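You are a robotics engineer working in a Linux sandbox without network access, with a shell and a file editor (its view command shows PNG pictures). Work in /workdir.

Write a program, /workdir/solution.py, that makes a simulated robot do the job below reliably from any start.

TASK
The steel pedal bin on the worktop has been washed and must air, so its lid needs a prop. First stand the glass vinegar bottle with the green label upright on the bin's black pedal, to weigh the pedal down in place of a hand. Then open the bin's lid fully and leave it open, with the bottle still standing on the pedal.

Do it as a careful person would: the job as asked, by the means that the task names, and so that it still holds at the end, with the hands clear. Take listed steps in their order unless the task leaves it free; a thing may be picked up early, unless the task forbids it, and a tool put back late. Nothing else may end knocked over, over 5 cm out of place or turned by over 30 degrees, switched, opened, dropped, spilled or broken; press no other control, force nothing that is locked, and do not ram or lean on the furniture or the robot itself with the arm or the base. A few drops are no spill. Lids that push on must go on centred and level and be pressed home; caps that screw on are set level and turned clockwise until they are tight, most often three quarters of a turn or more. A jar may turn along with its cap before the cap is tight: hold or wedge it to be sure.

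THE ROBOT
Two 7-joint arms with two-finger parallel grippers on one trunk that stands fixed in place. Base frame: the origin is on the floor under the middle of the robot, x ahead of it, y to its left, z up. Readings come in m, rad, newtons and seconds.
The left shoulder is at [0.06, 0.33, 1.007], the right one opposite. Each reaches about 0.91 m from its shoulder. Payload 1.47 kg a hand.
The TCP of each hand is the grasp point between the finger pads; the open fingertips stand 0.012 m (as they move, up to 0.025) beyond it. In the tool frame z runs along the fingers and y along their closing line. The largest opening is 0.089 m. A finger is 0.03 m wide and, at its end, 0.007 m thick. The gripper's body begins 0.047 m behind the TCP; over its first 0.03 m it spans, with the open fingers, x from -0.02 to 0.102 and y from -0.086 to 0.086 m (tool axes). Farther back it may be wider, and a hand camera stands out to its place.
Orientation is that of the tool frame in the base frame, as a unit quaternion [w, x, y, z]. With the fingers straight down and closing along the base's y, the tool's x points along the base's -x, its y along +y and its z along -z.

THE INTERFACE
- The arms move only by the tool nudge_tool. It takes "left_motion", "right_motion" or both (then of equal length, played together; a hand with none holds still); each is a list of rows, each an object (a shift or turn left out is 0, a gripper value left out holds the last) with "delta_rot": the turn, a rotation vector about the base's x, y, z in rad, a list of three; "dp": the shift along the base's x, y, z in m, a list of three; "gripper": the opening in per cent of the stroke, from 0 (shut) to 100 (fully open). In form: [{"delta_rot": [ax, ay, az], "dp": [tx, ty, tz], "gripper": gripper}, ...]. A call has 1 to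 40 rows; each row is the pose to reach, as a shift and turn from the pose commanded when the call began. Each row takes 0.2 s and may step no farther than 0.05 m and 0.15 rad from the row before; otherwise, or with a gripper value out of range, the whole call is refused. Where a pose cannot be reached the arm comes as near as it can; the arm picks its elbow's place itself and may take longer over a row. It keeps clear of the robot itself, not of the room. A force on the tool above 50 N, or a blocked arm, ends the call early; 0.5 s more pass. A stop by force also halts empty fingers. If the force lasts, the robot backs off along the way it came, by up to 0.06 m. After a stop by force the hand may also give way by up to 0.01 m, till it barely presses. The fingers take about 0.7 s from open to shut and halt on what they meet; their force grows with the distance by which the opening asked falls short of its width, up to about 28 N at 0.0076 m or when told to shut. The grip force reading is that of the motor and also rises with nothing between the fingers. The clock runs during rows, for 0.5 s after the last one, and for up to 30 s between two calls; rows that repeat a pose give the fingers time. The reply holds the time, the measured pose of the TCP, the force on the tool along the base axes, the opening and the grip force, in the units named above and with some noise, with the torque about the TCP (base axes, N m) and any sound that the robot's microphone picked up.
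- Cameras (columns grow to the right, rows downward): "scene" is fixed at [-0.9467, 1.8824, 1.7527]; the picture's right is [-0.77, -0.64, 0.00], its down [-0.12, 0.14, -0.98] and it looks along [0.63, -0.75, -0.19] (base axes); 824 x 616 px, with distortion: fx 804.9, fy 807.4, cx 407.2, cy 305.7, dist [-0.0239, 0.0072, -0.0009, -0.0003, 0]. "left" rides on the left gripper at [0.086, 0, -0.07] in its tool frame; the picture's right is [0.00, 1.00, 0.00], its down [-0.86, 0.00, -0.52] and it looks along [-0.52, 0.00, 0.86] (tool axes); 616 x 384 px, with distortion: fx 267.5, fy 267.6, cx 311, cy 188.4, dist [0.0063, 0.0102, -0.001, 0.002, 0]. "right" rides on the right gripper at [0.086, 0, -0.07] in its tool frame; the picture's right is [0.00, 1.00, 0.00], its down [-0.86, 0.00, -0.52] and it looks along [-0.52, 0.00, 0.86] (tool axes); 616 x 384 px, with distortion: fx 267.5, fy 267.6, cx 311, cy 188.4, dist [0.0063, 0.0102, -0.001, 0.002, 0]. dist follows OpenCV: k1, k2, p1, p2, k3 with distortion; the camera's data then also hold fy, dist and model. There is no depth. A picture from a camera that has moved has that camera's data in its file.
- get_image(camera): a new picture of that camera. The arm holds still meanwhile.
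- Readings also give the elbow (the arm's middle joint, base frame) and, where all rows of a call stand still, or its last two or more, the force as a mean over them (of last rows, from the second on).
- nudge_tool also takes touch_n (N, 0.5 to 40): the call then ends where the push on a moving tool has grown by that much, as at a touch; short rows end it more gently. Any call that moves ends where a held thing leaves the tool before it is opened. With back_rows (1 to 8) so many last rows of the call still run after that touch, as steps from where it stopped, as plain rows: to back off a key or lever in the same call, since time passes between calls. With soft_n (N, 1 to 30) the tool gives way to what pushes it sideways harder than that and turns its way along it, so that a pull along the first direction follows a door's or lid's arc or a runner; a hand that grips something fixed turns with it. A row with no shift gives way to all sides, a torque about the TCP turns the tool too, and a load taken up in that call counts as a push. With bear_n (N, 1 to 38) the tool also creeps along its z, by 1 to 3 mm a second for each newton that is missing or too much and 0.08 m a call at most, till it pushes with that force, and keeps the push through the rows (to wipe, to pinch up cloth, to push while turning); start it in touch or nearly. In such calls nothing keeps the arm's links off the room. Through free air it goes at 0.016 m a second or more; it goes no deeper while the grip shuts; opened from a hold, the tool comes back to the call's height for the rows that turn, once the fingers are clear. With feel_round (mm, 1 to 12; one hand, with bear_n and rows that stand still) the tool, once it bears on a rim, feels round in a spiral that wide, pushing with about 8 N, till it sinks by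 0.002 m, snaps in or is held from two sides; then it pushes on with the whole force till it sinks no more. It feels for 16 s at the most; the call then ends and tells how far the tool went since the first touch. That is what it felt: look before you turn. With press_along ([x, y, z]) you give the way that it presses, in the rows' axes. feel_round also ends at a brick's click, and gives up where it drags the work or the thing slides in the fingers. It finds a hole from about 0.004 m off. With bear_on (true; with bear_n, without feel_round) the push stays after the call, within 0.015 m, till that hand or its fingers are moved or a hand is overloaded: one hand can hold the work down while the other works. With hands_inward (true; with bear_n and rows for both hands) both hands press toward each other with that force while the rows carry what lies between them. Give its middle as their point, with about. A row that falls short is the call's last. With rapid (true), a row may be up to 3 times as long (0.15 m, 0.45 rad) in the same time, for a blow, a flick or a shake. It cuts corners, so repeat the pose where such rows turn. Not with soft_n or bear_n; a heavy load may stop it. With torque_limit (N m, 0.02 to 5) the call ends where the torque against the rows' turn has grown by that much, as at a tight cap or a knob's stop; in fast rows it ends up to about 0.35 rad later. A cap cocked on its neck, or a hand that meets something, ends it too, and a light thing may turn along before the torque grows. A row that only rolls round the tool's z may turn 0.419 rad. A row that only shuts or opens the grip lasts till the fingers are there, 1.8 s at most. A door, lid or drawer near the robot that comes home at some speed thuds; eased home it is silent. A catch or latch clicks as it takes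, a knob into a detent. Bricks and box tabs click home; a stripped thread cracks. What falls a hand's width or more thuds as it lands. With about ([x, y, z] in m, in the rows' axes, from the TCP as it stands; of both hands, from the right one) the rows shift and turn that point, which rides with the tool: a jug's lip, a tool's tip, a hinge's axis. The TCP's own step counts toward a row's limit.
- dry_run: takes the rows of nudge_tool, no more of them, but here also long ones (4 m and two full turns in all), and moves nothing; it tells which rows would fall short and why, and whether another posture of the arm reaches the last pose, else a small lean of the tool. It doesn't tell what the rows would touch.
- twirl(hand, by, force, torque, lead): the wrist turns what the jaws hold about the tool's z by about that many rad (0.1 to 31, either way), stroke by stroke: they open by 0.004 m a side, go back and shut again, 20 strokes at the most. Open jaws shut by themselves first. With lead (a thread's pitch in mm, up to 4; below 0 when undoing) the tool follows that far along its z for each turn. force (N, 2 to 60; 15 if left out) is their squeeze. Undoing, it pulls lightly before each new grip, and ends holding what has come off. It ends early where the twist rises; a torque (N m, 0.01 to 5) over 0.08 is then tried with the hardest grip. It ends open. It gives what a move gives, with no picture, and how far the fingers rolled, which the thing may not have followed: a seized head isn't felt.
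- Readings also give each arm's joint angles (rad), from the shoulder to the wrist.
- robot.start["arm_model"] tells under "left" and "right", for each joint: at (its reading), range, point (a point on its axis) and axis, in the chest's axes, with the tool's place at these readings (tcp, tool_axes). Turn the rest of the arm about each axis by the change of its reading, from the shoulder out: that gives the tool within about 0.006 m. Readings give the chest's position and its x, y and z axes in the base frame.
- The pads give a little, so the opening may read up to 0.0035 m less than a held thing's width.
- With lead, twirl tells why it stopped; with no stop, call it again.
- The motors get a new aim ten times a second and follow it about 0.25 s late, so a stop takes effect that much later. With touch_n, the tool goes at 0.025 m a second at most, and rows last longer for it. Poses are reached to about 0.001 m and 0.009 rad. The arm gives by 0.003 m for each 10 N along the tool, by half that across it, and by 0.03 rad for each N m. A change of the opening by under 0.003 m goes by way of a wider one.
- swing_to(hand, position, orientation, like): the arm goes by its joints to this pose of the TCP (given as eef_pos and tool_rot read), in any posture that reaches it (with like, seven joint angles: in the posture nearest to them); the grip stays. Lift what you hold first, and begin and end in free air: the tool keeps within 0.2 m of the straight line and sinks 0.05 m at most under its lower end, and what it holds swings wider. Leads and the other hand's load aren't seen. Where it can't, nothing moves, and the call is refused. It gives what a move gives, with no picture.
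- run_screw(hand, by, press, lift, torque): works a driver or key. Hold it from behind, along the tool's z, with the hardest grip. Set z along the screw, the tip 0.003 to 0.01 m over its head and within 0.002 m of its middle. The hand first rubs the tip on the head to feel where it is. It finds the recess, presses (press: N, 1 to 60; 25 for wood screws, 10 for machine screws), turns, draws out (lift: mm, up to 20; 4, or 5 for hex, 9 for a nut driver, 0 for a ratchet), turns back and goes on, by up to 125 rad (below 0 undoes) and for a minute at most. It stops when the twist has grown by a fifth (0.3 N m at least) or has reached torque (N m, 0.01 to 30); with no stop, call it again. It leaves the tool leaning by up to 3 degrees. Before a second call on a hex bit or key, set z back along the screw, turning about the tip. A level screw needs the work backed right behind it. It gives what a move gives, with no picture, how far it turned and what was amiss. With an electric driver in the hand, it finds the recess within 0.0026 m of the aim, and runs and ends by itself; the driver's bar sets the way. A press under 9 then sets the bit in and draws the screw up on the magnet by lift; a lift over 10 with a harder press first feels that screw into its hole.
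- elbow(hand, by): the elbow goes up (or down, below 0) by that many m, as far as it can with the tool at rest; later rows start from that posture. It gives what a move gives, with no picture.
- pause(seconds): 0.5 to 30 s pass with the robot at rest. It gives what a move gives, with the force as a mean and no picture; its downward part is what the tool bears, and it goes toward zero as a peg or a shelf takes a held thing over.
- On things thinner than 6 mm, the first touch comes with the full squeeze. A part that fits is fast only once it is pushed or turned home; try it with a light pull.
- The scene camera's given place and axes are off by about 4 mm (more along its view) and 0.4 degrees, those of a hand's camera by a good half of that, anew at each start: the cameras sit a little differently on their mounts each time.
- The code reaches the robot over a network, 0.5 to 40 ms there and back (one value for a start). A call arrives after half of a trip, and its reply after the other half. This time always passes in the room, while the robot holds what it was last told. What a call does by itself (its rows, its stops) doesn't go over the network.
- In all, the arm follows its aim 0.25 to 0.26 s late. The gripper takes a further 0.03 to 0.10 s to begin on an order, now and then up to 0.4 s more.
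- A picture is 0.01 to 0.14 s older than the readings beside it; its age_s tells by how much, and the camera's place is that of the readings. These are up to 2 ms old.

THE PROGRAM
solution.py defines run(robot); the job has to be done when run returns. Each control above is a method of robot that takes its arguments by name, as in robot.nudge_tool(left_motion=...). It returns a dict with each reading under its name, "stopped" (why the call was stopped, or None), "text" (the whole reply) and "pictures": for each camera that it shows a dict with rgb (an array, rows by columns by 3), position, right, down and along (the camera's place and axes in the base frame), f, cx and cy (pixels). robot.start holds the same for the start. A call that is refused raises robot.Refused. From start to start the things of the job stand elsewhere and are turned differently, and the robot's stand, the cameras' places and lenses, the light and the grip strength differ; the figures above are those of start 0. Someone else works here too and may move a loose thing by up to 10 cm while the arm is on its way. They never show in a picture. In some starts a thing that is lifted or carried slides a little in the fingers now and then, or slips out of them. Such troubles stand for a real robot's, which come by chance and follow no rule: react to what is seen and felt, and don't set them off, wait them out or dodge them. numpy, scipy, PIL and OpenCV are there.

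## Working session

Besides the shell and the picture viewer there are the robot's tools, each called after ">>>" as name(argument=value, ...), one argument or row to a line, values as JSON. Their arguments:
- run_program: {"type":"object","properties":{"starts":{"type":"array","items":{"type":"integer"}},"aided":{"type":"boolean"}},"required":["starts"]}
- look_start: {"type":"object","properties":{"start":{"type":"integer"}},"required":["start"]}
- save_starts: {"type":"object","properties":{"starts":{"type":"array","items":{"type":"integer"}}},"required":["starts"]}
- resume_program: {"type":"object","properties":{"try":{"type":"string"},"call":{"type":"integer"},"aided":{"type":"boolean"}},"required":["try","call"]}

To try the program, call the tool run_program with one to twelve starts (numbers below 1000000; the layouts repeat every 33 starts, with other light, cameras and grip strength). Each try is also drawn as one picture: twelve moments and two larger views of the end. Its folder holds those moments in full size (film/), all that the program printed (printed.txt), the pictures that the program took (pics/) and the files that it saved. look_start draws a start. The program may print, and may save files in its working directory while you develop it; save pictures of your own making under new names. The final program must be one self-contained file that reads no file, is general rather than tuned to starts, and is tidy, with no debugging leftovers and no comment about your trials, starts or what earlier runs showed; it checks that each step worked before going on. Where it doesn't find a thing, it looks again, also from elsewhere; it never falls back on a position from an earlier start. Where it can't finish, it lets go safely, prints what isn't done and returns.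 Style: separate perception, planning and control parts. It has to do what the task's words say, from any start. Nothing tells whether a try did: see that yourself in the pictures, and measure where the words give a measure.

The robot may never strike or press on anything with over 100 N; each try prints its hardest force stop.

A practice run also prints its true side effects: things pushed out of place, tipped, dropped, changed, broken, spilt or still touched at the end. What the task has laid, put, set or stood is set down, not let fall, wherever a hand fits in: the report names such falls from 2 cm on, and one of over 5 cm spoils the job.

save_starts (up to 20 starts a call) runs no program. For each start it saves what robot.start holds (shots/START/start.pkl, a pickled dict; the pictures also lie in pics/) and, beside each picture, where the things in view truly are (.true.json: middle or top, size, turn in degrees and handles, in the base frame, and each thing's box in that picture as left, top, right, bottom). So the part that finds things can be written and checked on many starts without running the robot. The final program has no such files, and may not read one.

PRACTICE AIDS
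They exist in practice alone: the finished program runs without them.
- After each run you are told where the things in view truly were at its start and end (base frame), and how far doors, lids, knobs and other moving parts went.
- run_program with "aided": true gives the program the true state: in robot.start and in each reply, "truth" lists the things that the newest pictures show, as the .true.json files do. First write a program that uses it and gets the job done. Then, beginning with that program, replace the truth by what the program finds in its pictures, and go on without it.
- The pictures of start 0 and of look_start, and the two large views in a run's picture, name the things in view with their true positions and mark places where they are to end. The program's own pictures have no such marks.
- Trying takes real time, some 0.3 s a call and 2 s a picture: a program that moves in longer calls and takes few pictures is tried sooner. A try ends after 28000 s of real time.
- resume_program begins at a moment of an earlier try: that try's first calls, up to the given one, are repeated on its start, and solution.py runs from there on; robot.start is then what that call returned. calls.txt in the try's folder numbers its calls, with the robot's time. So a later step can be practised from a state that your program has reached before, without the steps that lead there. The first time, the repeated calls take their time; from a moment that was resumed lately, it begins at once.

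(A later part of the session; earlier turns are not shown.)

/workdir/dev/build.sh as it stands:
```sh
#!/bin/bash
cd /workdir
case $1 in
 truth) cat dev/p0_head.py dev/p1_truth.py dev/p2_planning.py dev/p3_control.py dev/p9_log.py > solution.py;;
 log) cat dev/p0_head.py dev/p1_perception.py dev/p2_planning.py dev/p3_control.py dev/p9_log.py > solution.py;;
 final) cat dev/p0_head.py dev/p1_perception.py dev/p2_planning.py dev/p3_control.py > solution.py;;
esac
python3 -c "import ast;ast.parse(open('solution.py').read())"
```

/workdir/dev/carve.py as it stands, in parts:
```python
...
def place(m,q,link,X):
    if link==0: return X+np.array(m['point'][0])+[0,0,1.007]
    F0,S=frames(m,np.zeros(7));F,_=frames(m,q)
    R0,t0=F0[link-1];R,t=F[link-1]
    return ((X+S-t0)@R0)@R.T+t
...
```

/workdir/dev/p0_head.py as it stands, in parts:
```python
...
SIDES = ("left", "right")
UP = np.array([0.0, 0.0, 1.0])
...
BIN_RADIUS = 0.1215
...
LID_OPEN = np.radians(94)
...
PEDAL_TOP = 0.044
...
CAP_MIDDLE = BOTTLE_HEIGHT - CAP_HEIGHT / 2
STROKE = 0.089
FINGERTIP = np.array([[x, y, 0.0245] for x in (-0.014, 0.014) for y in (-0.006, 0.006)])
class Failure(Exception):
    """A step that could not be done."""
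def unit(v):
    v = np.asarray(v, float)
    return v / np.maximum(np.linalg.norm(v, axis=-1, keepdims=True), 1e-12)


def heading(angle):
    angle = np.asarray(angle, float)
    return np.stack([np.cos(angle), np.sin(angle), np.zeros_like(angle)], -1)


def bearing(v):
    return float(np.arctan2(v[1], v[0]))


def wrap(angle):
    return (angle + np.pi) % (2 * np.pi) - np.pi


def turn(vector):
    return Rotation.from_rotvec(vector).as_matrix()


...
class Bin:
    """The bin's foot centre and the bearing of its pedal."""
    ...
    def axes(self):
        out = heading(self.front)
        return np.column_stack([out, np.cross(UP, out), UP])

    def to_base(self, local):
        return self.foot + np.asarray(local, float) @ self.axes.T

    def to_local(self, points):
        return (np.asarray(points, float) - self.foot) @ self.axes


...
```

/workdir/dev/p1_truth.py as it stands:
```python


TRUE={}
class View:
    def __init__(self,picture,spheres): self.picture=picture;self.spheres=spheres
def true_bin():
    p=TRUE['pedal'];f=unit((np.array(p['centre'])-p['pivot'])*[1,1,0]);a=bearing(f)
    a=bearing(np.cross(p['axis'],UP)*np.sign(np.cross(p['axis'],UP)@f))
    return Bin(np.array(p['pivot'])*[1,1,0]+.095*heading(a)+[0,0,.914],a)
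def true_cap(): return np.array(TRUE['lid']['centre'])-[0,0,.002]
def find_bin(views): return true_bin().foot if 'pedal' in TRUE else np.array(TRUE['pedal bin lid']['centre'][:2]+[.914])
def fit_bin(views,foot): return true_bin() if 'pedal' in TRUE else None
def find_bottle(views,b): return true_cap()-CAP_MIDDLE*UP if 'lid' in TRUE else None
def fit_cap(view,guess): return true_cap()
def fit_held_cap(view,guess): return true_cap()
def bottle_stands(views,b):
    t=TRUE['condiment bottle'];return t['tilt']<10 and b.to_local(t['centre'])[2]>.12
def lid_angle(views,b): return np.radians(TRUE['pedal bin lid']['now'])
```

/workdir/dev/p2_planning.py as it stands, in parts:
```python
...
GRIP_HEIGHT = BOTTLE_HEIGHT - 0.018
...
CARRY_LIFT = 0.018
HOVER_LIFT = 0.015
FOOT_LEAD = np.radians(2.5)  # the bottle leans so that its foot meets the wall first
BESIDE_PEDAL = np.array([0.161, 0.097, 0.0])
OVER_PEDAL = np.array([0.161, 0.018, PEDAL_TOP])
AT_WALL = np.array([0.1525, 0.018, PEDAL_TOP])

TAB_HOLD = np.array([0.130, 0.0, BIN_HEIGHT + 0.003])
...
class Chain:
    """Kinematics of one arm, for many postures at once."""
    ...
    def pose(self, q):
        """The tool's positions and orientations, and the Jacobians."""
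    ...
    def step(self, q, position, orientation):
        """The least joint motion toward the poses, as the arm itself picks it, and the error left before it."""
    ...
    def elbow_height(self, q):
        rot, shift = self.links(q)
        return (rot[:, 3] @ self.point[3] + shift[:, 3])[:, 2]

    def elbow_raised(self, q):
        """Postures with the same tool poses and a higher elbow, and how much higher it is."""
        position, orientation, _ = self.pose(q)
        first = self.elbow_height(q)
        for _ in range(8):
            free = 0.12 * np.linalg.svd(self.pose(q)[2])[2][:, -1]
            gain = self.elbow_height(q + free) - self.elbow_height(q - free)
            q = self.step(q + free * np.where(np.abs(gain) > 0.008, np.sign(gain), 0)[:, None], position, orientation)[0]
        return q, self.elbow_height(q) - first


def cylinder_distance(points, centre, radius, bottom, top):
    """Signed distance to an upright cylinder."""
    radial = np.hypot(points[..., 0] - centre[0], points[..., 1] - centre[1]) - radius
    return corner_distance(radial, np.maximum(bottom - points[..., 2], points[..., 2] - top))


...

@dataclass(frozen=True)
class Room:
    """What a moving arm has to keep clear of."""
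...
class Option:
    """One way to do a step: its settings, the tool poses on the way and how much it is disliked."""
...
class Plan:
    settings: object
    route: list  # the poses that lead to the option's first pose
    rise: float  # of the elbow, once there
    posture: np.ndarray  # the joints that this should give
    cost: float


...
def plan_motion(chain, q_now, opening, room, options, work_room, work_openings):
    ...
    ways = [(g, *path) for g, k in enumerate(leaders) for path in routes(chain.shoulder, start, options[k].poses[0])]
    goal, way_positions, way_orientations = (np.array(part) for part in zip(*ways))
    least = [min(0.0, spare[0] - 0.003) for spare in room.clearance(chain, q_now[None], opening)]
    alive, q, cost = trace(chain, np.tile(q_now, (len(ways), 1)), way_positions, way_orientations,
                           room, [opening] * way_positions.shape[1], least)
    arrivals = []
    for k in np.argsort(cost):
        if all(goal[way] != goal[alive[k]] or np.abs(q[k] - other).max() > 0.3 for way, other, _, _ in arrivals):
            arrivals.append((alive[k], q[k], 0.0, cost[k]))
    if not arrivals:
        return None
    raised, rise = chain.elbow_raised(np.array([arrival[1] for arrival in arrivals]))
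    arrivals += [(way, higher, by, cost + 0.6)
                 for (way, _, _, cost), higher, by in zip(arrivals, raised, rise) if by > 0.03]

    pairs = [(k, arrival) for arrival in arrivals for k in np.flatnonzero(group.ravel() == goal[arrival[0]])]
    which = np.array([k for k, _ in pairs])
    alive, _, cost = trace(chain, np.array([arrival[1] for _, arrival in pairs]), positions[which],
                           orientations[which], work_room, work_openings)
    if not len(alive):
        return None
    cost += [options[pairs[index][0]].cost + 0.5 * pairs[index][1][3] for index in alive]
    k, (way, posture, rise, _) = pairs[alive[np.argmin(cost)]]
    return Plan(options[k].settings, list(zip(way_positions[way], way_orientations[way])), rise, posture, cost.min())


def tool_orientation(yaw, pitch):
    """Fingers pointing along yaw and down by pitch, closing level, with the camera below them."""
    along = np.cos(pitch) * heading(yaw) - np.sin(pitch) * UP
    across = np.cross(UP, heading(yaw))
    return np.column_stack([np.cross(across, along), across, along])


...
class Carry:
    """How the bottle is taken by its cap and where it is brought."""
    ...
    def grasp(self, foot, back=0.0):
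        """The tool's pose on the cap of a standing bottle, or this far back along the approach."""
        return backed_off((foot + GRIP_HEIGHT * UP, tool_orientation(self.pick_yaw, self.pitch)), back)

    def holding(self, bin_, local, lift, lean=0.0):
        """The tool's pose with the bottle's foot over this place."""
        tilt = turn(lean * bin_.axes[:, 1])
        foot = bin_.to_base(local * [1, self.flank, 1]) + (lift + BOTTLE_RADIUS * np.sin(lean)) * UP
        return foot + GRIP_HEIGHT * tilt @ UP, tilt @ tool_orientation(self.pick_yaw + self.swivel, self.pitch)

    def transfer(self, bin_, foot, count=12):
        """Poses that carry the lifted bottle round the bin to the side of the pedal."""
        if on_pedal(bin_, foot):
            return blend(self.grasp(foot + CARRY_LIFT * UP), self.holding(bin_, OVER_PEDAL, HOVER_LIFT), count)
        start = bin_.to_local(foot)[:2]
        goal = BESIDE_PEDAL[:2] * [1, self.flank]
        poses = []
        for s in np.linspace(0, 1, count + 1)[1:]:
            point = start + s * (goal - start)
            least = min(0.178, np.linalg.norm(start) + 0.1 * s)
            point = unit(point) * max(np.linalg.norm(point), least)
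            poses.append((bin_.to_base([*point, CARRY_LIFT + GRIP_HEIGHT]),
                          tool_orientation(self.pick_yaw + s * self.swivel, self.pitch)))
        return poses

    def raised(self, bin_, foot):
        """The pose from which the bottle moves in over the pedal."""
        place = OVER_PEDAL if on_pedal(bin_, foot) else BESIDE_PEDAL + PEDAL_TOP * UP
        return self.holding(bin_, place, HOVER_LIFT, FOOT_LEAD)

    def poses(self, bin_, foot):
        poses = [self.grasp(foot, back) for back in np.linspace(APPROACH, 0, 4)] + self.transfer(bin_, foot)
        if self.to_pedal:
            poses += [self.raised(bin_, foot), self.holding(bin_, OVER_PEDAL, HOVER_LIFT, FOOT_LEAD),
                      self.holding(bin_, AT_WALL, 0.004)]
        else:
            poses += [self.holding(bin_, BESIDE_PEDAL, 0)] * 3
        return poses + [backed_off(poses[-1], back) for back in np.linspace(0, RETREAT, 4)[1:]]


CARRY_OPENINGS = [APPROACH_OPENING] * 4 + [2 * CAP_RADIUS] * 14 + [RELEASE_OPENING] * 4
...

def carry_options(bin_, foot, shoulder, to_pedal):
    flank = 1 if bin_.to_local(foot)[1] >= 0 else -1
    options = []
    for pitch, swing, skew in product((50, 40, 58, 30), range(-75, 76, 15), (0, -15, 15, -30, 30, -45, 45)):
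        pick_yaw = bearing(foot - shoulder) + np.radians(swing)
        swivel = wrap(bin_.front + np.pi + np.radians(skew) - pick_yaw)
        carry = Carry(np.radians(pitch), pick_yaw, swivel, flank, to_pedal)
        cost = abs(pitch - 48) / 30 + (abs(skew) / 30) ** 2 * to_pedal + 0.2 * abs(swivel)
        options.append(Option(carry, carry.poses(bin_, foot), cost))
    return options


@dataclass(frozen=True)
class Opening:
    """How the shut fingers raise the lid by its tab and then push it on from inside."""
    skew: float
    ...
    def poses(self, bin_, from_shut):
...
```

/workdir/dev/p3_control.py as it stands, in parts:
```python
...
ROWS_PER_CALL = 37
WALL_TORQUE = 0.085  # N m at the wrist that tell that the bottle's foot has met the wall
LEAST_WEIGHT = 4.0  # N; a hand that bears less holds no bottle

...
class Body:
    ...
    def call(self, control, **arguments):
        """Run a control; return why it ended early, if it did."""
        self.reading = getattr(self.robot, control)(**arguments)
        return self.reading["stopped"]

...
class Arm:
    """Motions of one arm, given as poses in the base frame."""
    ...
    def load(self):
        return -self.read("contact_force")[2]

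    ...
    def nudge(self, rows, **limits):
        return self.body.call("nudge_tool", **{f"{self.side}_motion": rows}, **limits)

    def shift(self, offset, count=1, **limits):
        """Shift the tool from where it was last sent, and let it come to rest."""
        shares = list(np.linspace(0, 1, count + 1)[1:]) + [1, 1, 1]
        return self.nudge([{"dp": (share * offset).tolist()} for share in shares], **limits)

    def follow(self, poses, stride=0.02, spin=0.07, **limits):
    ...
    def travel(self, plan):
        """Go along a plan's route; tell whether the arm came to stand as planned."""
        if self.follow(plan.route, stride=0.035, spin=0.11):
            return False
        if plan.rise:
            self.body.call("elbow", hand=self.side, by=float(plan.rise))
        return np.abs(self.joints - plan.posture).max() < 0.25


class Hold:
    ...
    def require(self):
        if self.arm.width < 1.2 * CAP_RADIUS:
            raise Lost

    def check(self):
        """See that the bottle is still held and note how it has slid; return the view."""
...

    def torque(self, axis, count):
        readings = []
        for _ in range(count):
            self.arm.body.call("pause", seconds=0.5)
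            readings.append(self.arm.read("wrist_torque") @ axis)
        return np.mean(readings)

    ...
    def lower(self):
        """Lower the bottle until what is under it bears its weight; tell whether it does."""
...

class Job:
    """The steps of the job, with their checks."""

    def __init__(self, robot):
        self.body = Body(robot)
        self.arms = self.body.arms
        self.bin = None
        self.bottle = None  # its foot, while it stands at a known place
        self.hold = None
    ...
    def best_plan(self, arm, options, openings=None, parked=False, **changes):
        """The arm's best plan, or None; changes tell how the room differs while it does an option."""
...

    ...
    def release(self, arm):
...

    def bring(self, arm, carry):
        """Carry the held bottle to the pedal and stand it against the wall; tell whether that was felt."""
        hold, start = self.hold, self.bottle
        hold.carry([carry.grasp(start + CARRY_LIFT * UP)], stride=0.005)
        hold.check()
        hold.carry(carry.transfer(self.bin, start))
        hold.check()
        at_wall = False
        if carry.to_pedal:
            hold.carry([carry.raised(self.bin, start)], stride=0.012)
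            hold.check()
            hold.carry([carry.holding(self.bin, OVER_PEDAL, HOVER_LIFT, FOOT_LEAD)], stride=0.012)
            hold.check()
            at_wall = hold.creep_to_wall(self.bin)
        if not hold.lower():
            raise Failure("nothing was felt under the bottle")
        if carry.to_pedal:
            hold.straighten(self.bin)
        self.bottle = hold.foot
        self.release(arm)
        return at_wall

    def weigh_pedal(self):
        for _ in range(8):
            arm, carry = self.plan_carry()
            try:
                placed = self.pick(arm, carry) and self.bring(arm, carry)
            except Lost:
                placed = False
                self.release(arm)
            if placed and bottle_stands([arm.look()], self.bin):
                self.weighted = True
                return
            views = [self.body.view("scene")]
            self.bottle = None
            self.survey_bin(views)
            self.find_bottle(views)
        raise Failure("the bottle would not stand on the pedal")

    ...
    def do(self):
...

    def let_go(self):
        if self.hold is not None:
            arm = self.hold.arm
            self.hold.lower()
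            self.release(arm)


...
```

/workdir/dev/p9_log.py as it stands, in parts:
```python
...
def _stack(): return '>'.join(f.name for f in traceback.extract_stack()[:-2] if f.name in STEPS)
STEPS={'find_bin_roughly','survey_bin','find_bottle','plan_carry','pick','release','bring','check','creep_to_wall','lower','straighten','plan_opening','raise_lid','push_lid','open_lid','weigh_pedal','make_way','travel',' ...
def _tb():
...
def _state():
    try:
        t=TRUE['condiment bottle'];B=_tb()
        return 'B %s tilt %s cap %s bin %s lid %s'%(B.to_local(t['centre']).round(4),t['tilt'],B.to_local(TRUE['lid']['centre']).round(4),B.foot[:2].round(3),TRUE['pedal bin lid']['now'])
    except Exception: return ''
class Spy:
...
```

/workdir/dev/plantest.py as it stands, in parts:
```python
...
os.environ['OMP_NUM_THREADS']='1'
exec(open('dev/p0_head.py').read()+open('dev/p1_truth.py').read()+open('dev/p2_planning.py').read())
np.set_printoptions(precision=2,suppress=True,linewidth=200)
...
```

```bash
cd /workdir; python3 - <<'E'
p='dev/p2_planning.py';s=open(p).read()
old=s[s.index("    def elbow_raised(self, q):"):s.index("def cylinder_distance")]
new='''    def elbow_moved(self, q, sense):
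        """Postures with the same tool poses and the elbow moved up (sense 1) or down (-1) by a stretch."""
        position, orientation, _ = self.pose(q)
        for _ in range(5):
            free = 0.12 * np.linalg.svd(self.pose(q)[2])[2][:, -1]
            gain = sense * (self.elbow_height(q + free) - self.elbow_height(q - free))
            moved = q + free * np.sign(gain)[:, None]
            able = (np.abs(gain) > 0.005) & (np.minimum(moved - self.low, self.high - moved).min(1) > 0)
            q = self.step(np.where(able[:, None], moved, q), position, orientation)[0]
        return q


'''
s=s.replace(old,new)
old=s[s.index("    raised, rise = chain.elbow_raised"):s.index("    pairs = [(k, arrival)")]
new='''    level = list(arrivals)
    for sense in (1, -1):
        q = np.array([arrival[1] for arrival in level])
        for extra in (0.8, 1.2):
            before, q = q, chain.elbow_moved(q, sense)
            arrivals += [(way, moved, True, cost + extra) for (way, _, _, cost), moved, change
                         in zip(level, q, np.abs(q - before).max(1)) if change > 0.15]

'''
s=s.replace(old,new).replace("arrivals.append((alive[k], q[k], 0.0, cost[k]))","arrivals.append((alive[k], q[k], False, cost[k]))")
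s=s.replace("    rise: float  # of the elbow, once there\n","    moves_elbow: bool  # up or down, once there\n")
s=s.replace("k, (way, posture, rise, _) = pairs","k, (way, posture, moves_elbow, _) = pairs").replace("""    return Plan(options[k].settings, list(zip(way_positions[way], way_orientations[way])), rise, posture, cost.min())""","""    route = list(zip(way_positions[way], way_orientations[way]))
    return Plan(options[k].settings, route, moves_elbow, posture, cost.min())""")

s=s.replace('''FOOT_LEAD = np.radians(2.5)  # the bottle leans so that its foot meets the wall first
BESIDE_PEDAL = np.array([0.161, 0.097, 0.0])
OVER_PEDAL = np.array([0.161, 0.018, PEDAL_TOP])
AT_WALL = np.array([0.1525, 0.018, PEDAL_TOP])
''','''AT_WALL = np.array([0.1525, 0.016, PEDAL_TOP])
OVER_PEDAL = AT_WALL + [0.0075, 0, 0]
BESIDE_PEDAL = np.array([0.162, 0.097, 0.0])
FOOT_SWING = np.radians(4.0)  # more than it takes to bring the foot from OVER_PEDAL to the wall
''')
old=s[s.index("    def holding(self, bin_"):s.index("    def transfer(self")]
new='''    def holding(self, bin_, local, lift):
        """The tool's pose with the bottle hanging over this place."""
        foot = bin_.to_base(local * [1, self.flank, 1]) + lift * UP
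        return foot + GRIP_HEIGHT * UP, tool_orientation(self.pick_yaw + self.swivel, self.pitch)

'''
s=s.replace(old,new)
s=s.replace("return self.holding(bin_, place, HOVER_LIFT, FOOT_LEAD)","return self.holding(bin_, place, HOVER_LIFT)")
s=s.replace('''            poses += [self.raised(bin_, foot), self.holding(bin_, OVER_PEDAL, HOVER_LIFT, FOOT_LEAD),
                      self.holding(bin_, AT_WALL, 0.004)]''','''            position, orientation = self.holding(bin_, AT_WALL, 0)
            poses += [self.raised(bin_, foot), self.holding(bin_, OVER_PEDAL, HOVER_LIFT),
                      (position, turn(1.5 * FOOT_SWING * bin_.axes[:, 1]) @ orientation)]''')
old=s[s.index("def carry_options("):s.index("@dataclass(frozen=True)\nclass Opening")]
new='''def carry_options(bin_, foot, shoulder, to_pedal):
    flank = 1 if bin_.to_local(foot)[1] >= 0 else -1
    pitches = (50, 40, 58, 30, 20) if to_pedal else (45, 30, 15, 65, 80)
    skews = (0, -15, 15, -30, 30) if to_pedal else (0, -35, 35, -70, 70)
    options = []
    for pitch, swing, skew in product(pitches, range(-75, 76, 15), skews):
        pick_yaw = bearing(foot - shoulder) + np.radians(swing)
        swivel = wrap(bin_.front + np.pi + np.radians(skew) - pick_yaw)
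        carry = Carry(np.radians(pitch), pick_yaw, swivel, flank, to_pedal)
        cost = abs(pitch - 48) / 30 + (abs(skew) / 25) ** 2 * to_pedal + 0.2 * abs(swivel)
        options.append(Option(carry, carry.poses(bin_, foot), cost))
    return options


'''
s=s.replace(old,new)
open(p,'w').write(s)

p='dev/p3_control.py';s=open(p).read()
s=s.replace('''        if plan.rise:
            self.body.call("elbow", hand=self.side, by=float(plan.rise))
''','''        for _ in range(3 if plan.moves_elbow else 0):
            rise = float(np.diff(self.chain.elbow_height(np.array([self.joints, plan.posture])))[0])
            if abs(rise) < 0.004 or self.body.call("elbow", hand=self.side, by=rise):
                break
''')
old=s[s.index("    def torque(self, axis, count):"):s.index("class Job:")]
new='''    def set_down(self, swing=np.zeros(3)):
        """Lower the bottle until its weight is borne, swinging it on by this turn; tell whether it stands."""
        for _ in range(4):
            if self.arm.shift(-0.021 * UP, 36, swing, touch_n=4.0):
                break
        for _ in range(8):
            self.require()
            if self.arm.load < LEAST_WEIGHT:
                return True
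            self.arm.shift(-0.0007 * UP)
        return False

    def set_against_wall(self, bin_):
        """Swing the foot in against the bin's wall, where the cap gives in the fingers, and slide it down."""
        swing = FOOT_SWING * bin_.axes[:, 1]
        self.arm.shift(np.zeros(3), 10, swing)
        return self.set_down(swing / 2)


'''
s=s.replace(old,new)
s=s.replace('''    def shift(self, offset, count=1, **limits):
        """Shift the tool from where it was last sent, and let it come to rest."""
        shares = list(np.linspace(0, 1, count + 1)[1:]) + [1, 1, 1]
        return self.nudge([{"dp": (share * offset).tolist()} for share in shares], **limits)
''','''    def shift(self, offset, count=1, spin=np.zeros(3), **limits):
        """Shift and turn the tool from where it was last sent, and let it come to rest."""
        shares = list(np.linspace(0, 1, count + 1)[1:]) + [1, 1, 1]
        rows = [{"dp": (share * offset).tolist(), "delta_rot": (share * spin).tolist()} for share in shares]
        return self.nudge(rows, **limits)
''')
s=s.replace("WALL_TORQUE = 0.085  # N m at the wrist that tell that the bottle's foot has met the wall\n","")
old=s[s.index("    def bring(self, arm, carry):"):s.index("    def weigh_pedal")]
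new='''    def bring(self, arm, carry):
        """Carry the held bottle to its place and stand it there."""
        hold, start = self.hold, self.bottle
        hold.carry([carry.grasp(start + CARRY_LIFT * UP)], stride=0.005)
        hold.check()
        hold.carry(carry.transfer(self.bin, start))
        hold.check()
        if carry.to_pedal:
            hold.carry([carry.raised(self.bin, start)], stride=0.012)
            hold.check()
            hover = carry.holding(self.bin, OVER_PEDAL, HOVER_LIFT)
            hold.carry([hover], stride=0.012)
            hold.check()
            hold.carry([hover])
        if not (hold.set_against_wall(self.bin) if carry.to_pedal else hold.set_down()):
            raise Failure("nothing was felt under the bottle")
        self.bottle = hold.foot
        self.release(arm)
        return carry.to_pedal

'''
s=s.replace(old,new).replace("self.hold.lower()","self.hold.set_down()")
open(p,'w').write(s)

p='dev/p9_log.py';s=open(p).read()
s=s.replace("plan.rise","plan.moves_elbow").replace("'set_down',","'set_down','set_against_wall',")
s=s.replace("    try:\n        t=TRUE['condiment bottle'];B=_tb()\n        return 'B %s tilt %s cap %s bin %s lid %s'%(B.to_local(t['centre']).round(4),t['tilt'],B.to_local(TRUE['lid']['centre']).round(4),","    try:\n        t=TRUE['condiment bottle'];B=_tb()\n        return 'B %s tilt %s cap %s bin %s lid %s'%(B.to_local(t['centre']).round(4),t['tilt'],B.to_local(TRUE.get('lid',t)['centre']).round(4),")
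open(p,'w').write(s)
p='dev/p1_truth.py';s=open(p).read()
s=s.replace("def true_cap(): return np.array(TRUE['lid']['centre'])-[0,0,.002]","def true_cap(): return np.array(TRUE['condiment bottle']['centre'])+[0,0,.109]").replace("if 'lid' in TRUE else None","if 'condiment bottle' in TRUE else None")
open(p,'w').write(s)
E
cat > dev/fake.py <<'E'
"""Kinematic stand-in for the robot, to try the planning sequence offline."""
import sys,pickle,json,time,os
exec(''.join(open('dev/'+f).read() for f in['p0_head.py','p1_truth.py','p2_planning.py','p3_control.py']))
np.set_printoptions(precision=2,suppress=True,linewidth=200)
def truth(s):
    T={}
    for c in ['scene','left','right']:
        for t in json.load(open(f'shots/{s}/pics/000_{c}.true.json'))['things']: T.setdefault(t['name'],t)
    p=T['pedal'];f=unit((np.array(p['centre'])-p['pivot'])*[1,1,0]);a=round(bearing(f)/(np.pi/4))*np.pi/4
    return Bin(np.array(p['pivot'])*[1,1,0]+.095*heading(a)+[0,0,.914],a),np.array(T['condiment bottle']['centre'][:2]+[.914])
class Fake:
    class Refused(Exception): pass
    def __init__(s,n):
        s.start=pickle.load(open(f'shots/{n%33}/start.pkl','rb'));s.B,s.foot=truth(n%33)
        if n>=33:
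            rg=np.random.default_rng(n)
            while True:
                l=s.B.to_local(s.foot)+rg.uniform(.05,.1)*heading(rg.uniform(0,7))
                if -.03<l[0]<.19 and np.hypot(*l[:2])>.18: s.foot=s.B.to_base(l);break
        s.foot0=s.foot;s.ch={h:Chain(h,s.start) for h in SIDES};s.q={h:s.ch[h].at.copy() for h in SIDES};s.w={h:STROKE for h in SIDES};s.held=None;s.load=0
        s.start={**s.start,**s.read()}
    def read(s,stop=None):
        r={'stopped':stop}
        for h in SIDES:
            p,R,_=s.ch[h].pose(s.q[h][None])
            r.update({h+'_eef_pos':p[0],h+'_tool_rot':np.roll(Rotation.from_matrix(R[0]).as_quat(),1),h+'_joint angles':s.q[h],h+'_gripper_width':s.w[h],h+'_contact_force':[0,0,-s.load],h+'_wrist_torque':[0,0,0]})
        return r
    def nudge_tool(s,touch_n=None,**kw):
        h=[k for k in kw if k.endswith('_motion')][0][:-7];ch=s.ch[h];p0,R0,_=ch.pose(s.q[h][None])
        for row in kw[h+'_motion']:
            p=p0+row.get('dp',[0,0,0]);R=turn(row.get('delta_rot',[0,0,0]))@R0
            for _ in range(3): q,e=ch.step(s.q[h][None],p,R);s.q[h]=q[0]
            if e[0]>.003: print('   SHORT',e)
            if 'gripper' in row:
                near=np.linalg.norm(p[0]-s.foot-GRIP_HEIGHT*UP)<.02;s.w[h]=max(row['gripper']/100*STROKE,.0305*near)
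                if near and row['gripper']==0: s.held=h
                elif s.held==h: s.held=None
            if s.held==h:
                s.foot=p[0]-GRIP_HEIGHT*UP;l=s.B.to_local(s.foot);floor=PEDAL_TOP if abs(l[1])<.05 else 0
                s.load=8.4*(l[2]>floor+.0005)
                if touch_n and not s.load: return s.read('touch')
            elif touch_n:
                l=s.B.to_local(p[0]+FINGERTIP@R[0].T)
                if (np.hypot(l[:,0],l[:,1])<BIN_RADIUS)[l[:,2]<.345].any() or (l[:,0].min()<-.14 and touch_n<2): return s.read('touch')
        return s.read()
    def elbow(s,hand,by):
        ch=s.ch[hand];q=s.q[hand][None];goal=ch.elbow_height(q)[0]+.8*by;p,R,_=ch.pose(q)
        for _ in range(100):
            n=.02*np.linalg.svd(ch.pose(q)[2])[2][:,-1];g=(ch.elbow_height(q+n)-ch.elbow_height(q-n))[0]
            if (goal-ch.elbow_height(q)[0])*by<=0: break
            q=ch.step(q+n*np.sign(g*by),p,R)[0]
        s.q[hand]=q[0];return s.read()
    def pause(s,seconds): return s.read()
    def get_image(s,camera): return {'pictures':{camera:1}}
true_bin=lambda:F.B;true_cap=lambda:F.foot+CAP_MIDDLE*UP
TRUE.update({'pedal':1,'condiment bottle':1})
bottle_stands=lambda *a,**k:True;lid_angle=lambda *a,**k:LID_OPEN
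if os.path.exists('dev/fake_more.py'): exec(open('dev/fake_more.py').read())
_t=Arm.travel
def travel(self,plan):
    ok=_t(self,plan);c=plan.settings
    d='C%s%s'%('' if c.to_pedal else '-STAGE',np.degrees([c.pitch,c.swivel,wrap(c.pick_yaw+c.swivel-F.B.front-np.pi)]).round()) if isinstance(c,Carry) else 'L%s'%np.degrees([c.skew,c.first_pitch,c.last_pitch]) if isinstance(c,Opening) else ''
    OUT.append('%s%s %.1f%s%s'%(self.side[0],d,plan.cost,'e'*plan.moves_elbow,'' if ok else ' MISS'));return ok
Arm.travel=travel
for n in map(int,sys.argv[1:]):
    F=Fake(n);OUT=[];t0=time.time()
    try: Job(F).do();res='ok'
    except Failure as e: res='FAIL '+str(e)
    print(n,n%33,F.B.to_local(F.foot0)[:2],'%.0fs'%(time.time()-t0),res,'|'.join(OUT),flush=True)
E
cat > dev/par.sh <<'E'
#!/bin/bash
# par.sh script first last
export OMP_NUM_THREADS=1 OPENBLAS_NUM_THREADS=1
(python3 $1 $(seq $2 2 $3) > /tmp/o1 2>&1 & python3 $1 $(seq $(($2+1)) 2 $3) > /tmp/o2 2>&1; wait); cat /tmp/o1 /tmp/o2 | sort -n -s
E
chmod +x dev/par.sh; dev/par.sh dev/fake.py 0 32
```

```text
0 0 [0.1  0.18] 10s ok l 1.6|l 0.4|lC[ 50. -13.   0.] 1.3|lL[15. 38. 10.] 1.0|l 0.1
1 1 [0.15 0.36] 7s ok r 0.4|r 1.4|rC[40. 59. -0.] 1.9|rL[ 0. 25. 10.] 0.4|r 0.4
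2 2 [0.16 0.42] 11s ok r 0.4|r 0.4|rC[50.  7.  0.] 1.4|rL[ 0. 25. 10.] 0.3|r 0.1
3 3 [0.06 0.33] 12s ok l 1.7|l 0.8|lC[30.  9.  0.] 2.1|lL[ 0. 25. 10.] 1.4e|l 0.3
4 4 [0.07 0.37] 8s ok l 1.8|l 0.0|lC[50.  8.  0.] 1.4|lL[ 0. 25. 10.] 0.4|l 0.1
5 5 [0.1  0.39] 9s ok l 1.7|l 0.8|lC[20. 14.  0.] 2.9e|lL[ 0. 25. 10.] 0.5|l 0.1
6 6 [0.18 0.39] 9s ok l 1.6|l 0.8|lC[30. 31.  0.] 2.1|lL[15. 25. 10.] 0.7|l 0.1
7 7 [0.13 0.41] 13s ok l 1.4|r 1.4|l 0.0|rC[40. 19.  0.] 2.2|r 0.1|lL[ 0. 25. -5.] 0.7|l 0.4
8 8 [0.12 0.35] 10s ok l 1.7|l 0.4|lC[50. 15.  0.] 1.5|lL[ 0. 25. 10.] 0.5|l 0.1
9 9 [0.06 0.2 ] 10s ok l 1.8|l 0.0|lC[ 50. -11.   0.] 1.4|lL[ 0. 25. 10.] 0.5|l 0.1
10 10 [0.02 0.38] 10s ok r 0.2|r 0.2|rC[50.  6.  0.] 1.3|rL[ 0. 25. 10.] 0.5|r 0.1
11 11 [0.03 0.21] 9s ok l 0.5|l 0.4|lC[50. -8.  0.] 1.3|lL[ 0. 25. 10.] 0.5|l 0.1
12 12 [0.06 0.45] 9s ok r 0.0|r 0.4|rC[50. 42.  0.] 1.4|rL[-15.  25.  10.] 0.7|r 0.1
13 13 [0.04 0.3 ] 10s ok r 0.1|r 0.0|rC[50.  2.  0.] 1.3|rL[15. 25. 10.] 0.7|r 0.1
14 14 [0.11 0.45] 8s ok l 1.7|l 0.4|lC[40. 33.  0.] 1.8|lL[-15.  25.  10.] 1.4|l 0.4
15 15 [0.05 0.31] 9s ok l 1.8|l 0.1|lC[50.  2.  0.] 1.4|lL[ 0. 25. 10.] 2.3e|l 0.2
16 16 [0.02 0.2 ] 10s ok r 0.2|r 0.0|rC[50. -5.  0.] 1.3|rL[15. 25. 10.] 0.6|r 0.1
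17 17 [0.02 0.23] 8s ok l 1.8|l 0.0|lC[40.  3.  0.] 1.6|lL[ 0. 25. 10.] 0.4|l 0.1
18 18 [0.03 0.34] 9s ok l 1.7|l 0.8|lC[20. 22.  0.] 2.8|lL[ 0. 25. 10.] 0.6|l 0.1
19 19 [0.09 0.22] 10s ok l 1.7|l 0.4|lC[50.  6.  0.] 1.3|lL[ 0. 25. 10.] 0.4|l 0.1
20 20 [0.02 0.38] 8s ok l 1.8|l 0.0|lC[50. 29.  0.] 2.0e|lL[15. 38. 10.] 2.4e|l 0.4
21 21 [0.05 0.36] 10s ok l 1.7|l 0.8|lC[20.  9.  0.] 2.9e|lL[ 0. 25. 10.] 0.5|l 0.1
22 22 [0.03 0.18] 12s ok l 0.3|l 0.0|lC[ 50. -16.   0.] 1.4|lL[15. 25. 10.] 0.7|l 0.1
23 23 [0.03 0.41] 9s ok l 2.2|l 0.3|lC[ 58. 100.   0.] 2.3|lL[ 0. 25. 10.] 0.3|l 0.1
24 24 [0.17 0.39] 8s ok l 2.0|l 0.4|lC[ 50. -12.   0.] 1.5|lL[15. 25. 10.] 0.6|l 0.1
25 25 [0.06 0.36] 9s ok l 1.5|r 1.2|l 0.0|rC[50. 30. 15.] 1.9|r 1.6|lL[-15.  25.  10.] 0.7|r 0.9
26 26 [0.17 0.44] 11s ok r 0.1|r 0.0|rC[50. 24.  0.] 1.4|rL[15. 25. 10.] 0.7|r 0.1
27 27 [0.03 0.22] 11s ok r 0.5|r 0.7|rC[ 50. -15.  15.] 2.3|rL[30. 25. 10.] 1.9|r 0.8
28 28 [0.05 0.27] 7s ok l 2.2e|l 0.3|lC[ 58. -33.   0.] 1.7|lL[15. 25. 10.] 0.6|l 0.1
29 29 [0.13 0.3 ] 6s ok l 1.8|l 0.1|lC[50. -8.  0.] 1.4|lL[ 0. 38. 10.] 1.9|l 0.1
30 30 [0.11 0.39] 9s ok l 1.4|r 1.4|l 0.0|rC[40. 17.  0.] 2.2|r 0.1|lL[ 0. 25. -5.] 0.7|l 0.4
31 31 [0.07 0.36] 11s ok l 1.6|l 0.8|lC[50. 11. 15.] 1.8|lL[15. 38. 10.] 1.1|l 0.4
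32 32 [0.06 0.22] 8s ok r 0.2|r 0.2|rC[50.  3. -0.] 1.2|rL[ 0. 25. 10.] 0.5|r 0.1
```

```bash
cd /workdir; dev/par.sh dev/fake.py 33 98 | awk '/FAIL|STAGE|MISS|SHORT|rror/ || /\] [3-9]\./'; cat > /tmp/a.py <<'E'
import sys;sys.argv=['x']
exec(open('dev/fake.py').read())
F=Fake(6);OUT=[]
V=json.load(open('runs/012_start6/views.json'));F.q['left']=np.array(V[-1]['reading']['left_joint angles'])
F.start.update(F.read());J=Job(F);J.bin=F.B;J.bottle=F.foot;arm=J.arms['left']
for tp in(True,False):
    p=J.best_plan(arm,carry_options(F.B,F.foot,arm.chain.shoulder,tp),CARRY_OPENINGS,bottle=None);print(p and (p.cost,p.settings,p.posture))
print(F.B.to_local(arm.chain.shoulder),F.B.to_local(F.foot))
E
python3 /tmp/a.py
```

```text
   SHORT [0.]
36 3 [0.   0.35] 6s ok l 1.7|l 0.8|lC[20. 22.  0.] 4.0|lL[ 0. 25. 10.] 0.6|l 0.1
38 5 [0.09 0.46] 21s ok l 1.7|l 0.8|lC-STAGE[ 15.  10. -35.] 5.2|l 2.1|l 0.8|lC[50.  3.  0.] 1.2|lL[ 0. 25. -5.] 0.7|l 0.1
51 18 [-0.02  0.42] 8s FAIL no arm can bring the bottle to the pedal l 1.7|l 0.8
54 21 [-0.01  0.33] 11s ok l 1.7|l 0.8|lC[20. 20. 15.] 3.8|lL[15. 25. -5.] 1.5|l 0.1
67 1 [0.12 0.43] 7s FAIL no arm can bring the bottle to the pedal r 0.4|r 1.4
72 6 [0.13 0.46] 18s ok l 1.6|l 0.8|lC-STAGE[15. 29.  0.] 3.7|l 1.8|l 0.8|lC[50. 36.  0.] 1.5|lL[ 0. 25. 10.] 0.6|l 0.1
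(np.float64(2.482248390060528), Carry(pitch=np.float64(0.3490658503988659), pick_yaw=np.float64(1.0229287150759934), swivel=np.float64(0.5478676117189032), flank=1, to_pedal=True), array([ 0.83,  0.63, -1.18,  1.28, -0.5 ,  0.84, -1.94]))
(np.float64(1.5713918634653639), Carry(pitch=np.float64(0.2617993877991494), pick_yaw=np.float64(1.0229287150759934), swivel=np.float64(0.5478676117189032), flank=1, to_pedal=False), array([ 0.86,  0.6 , -1.17,  1.34, -0.67,  0.8 , -1.8 ]))
[ 0.36 -0.34  0.09] [0.18 0.39 0.  ]
```

```bash
cd /workdir; dev/build.sh truth
```

```text
(no output)
```

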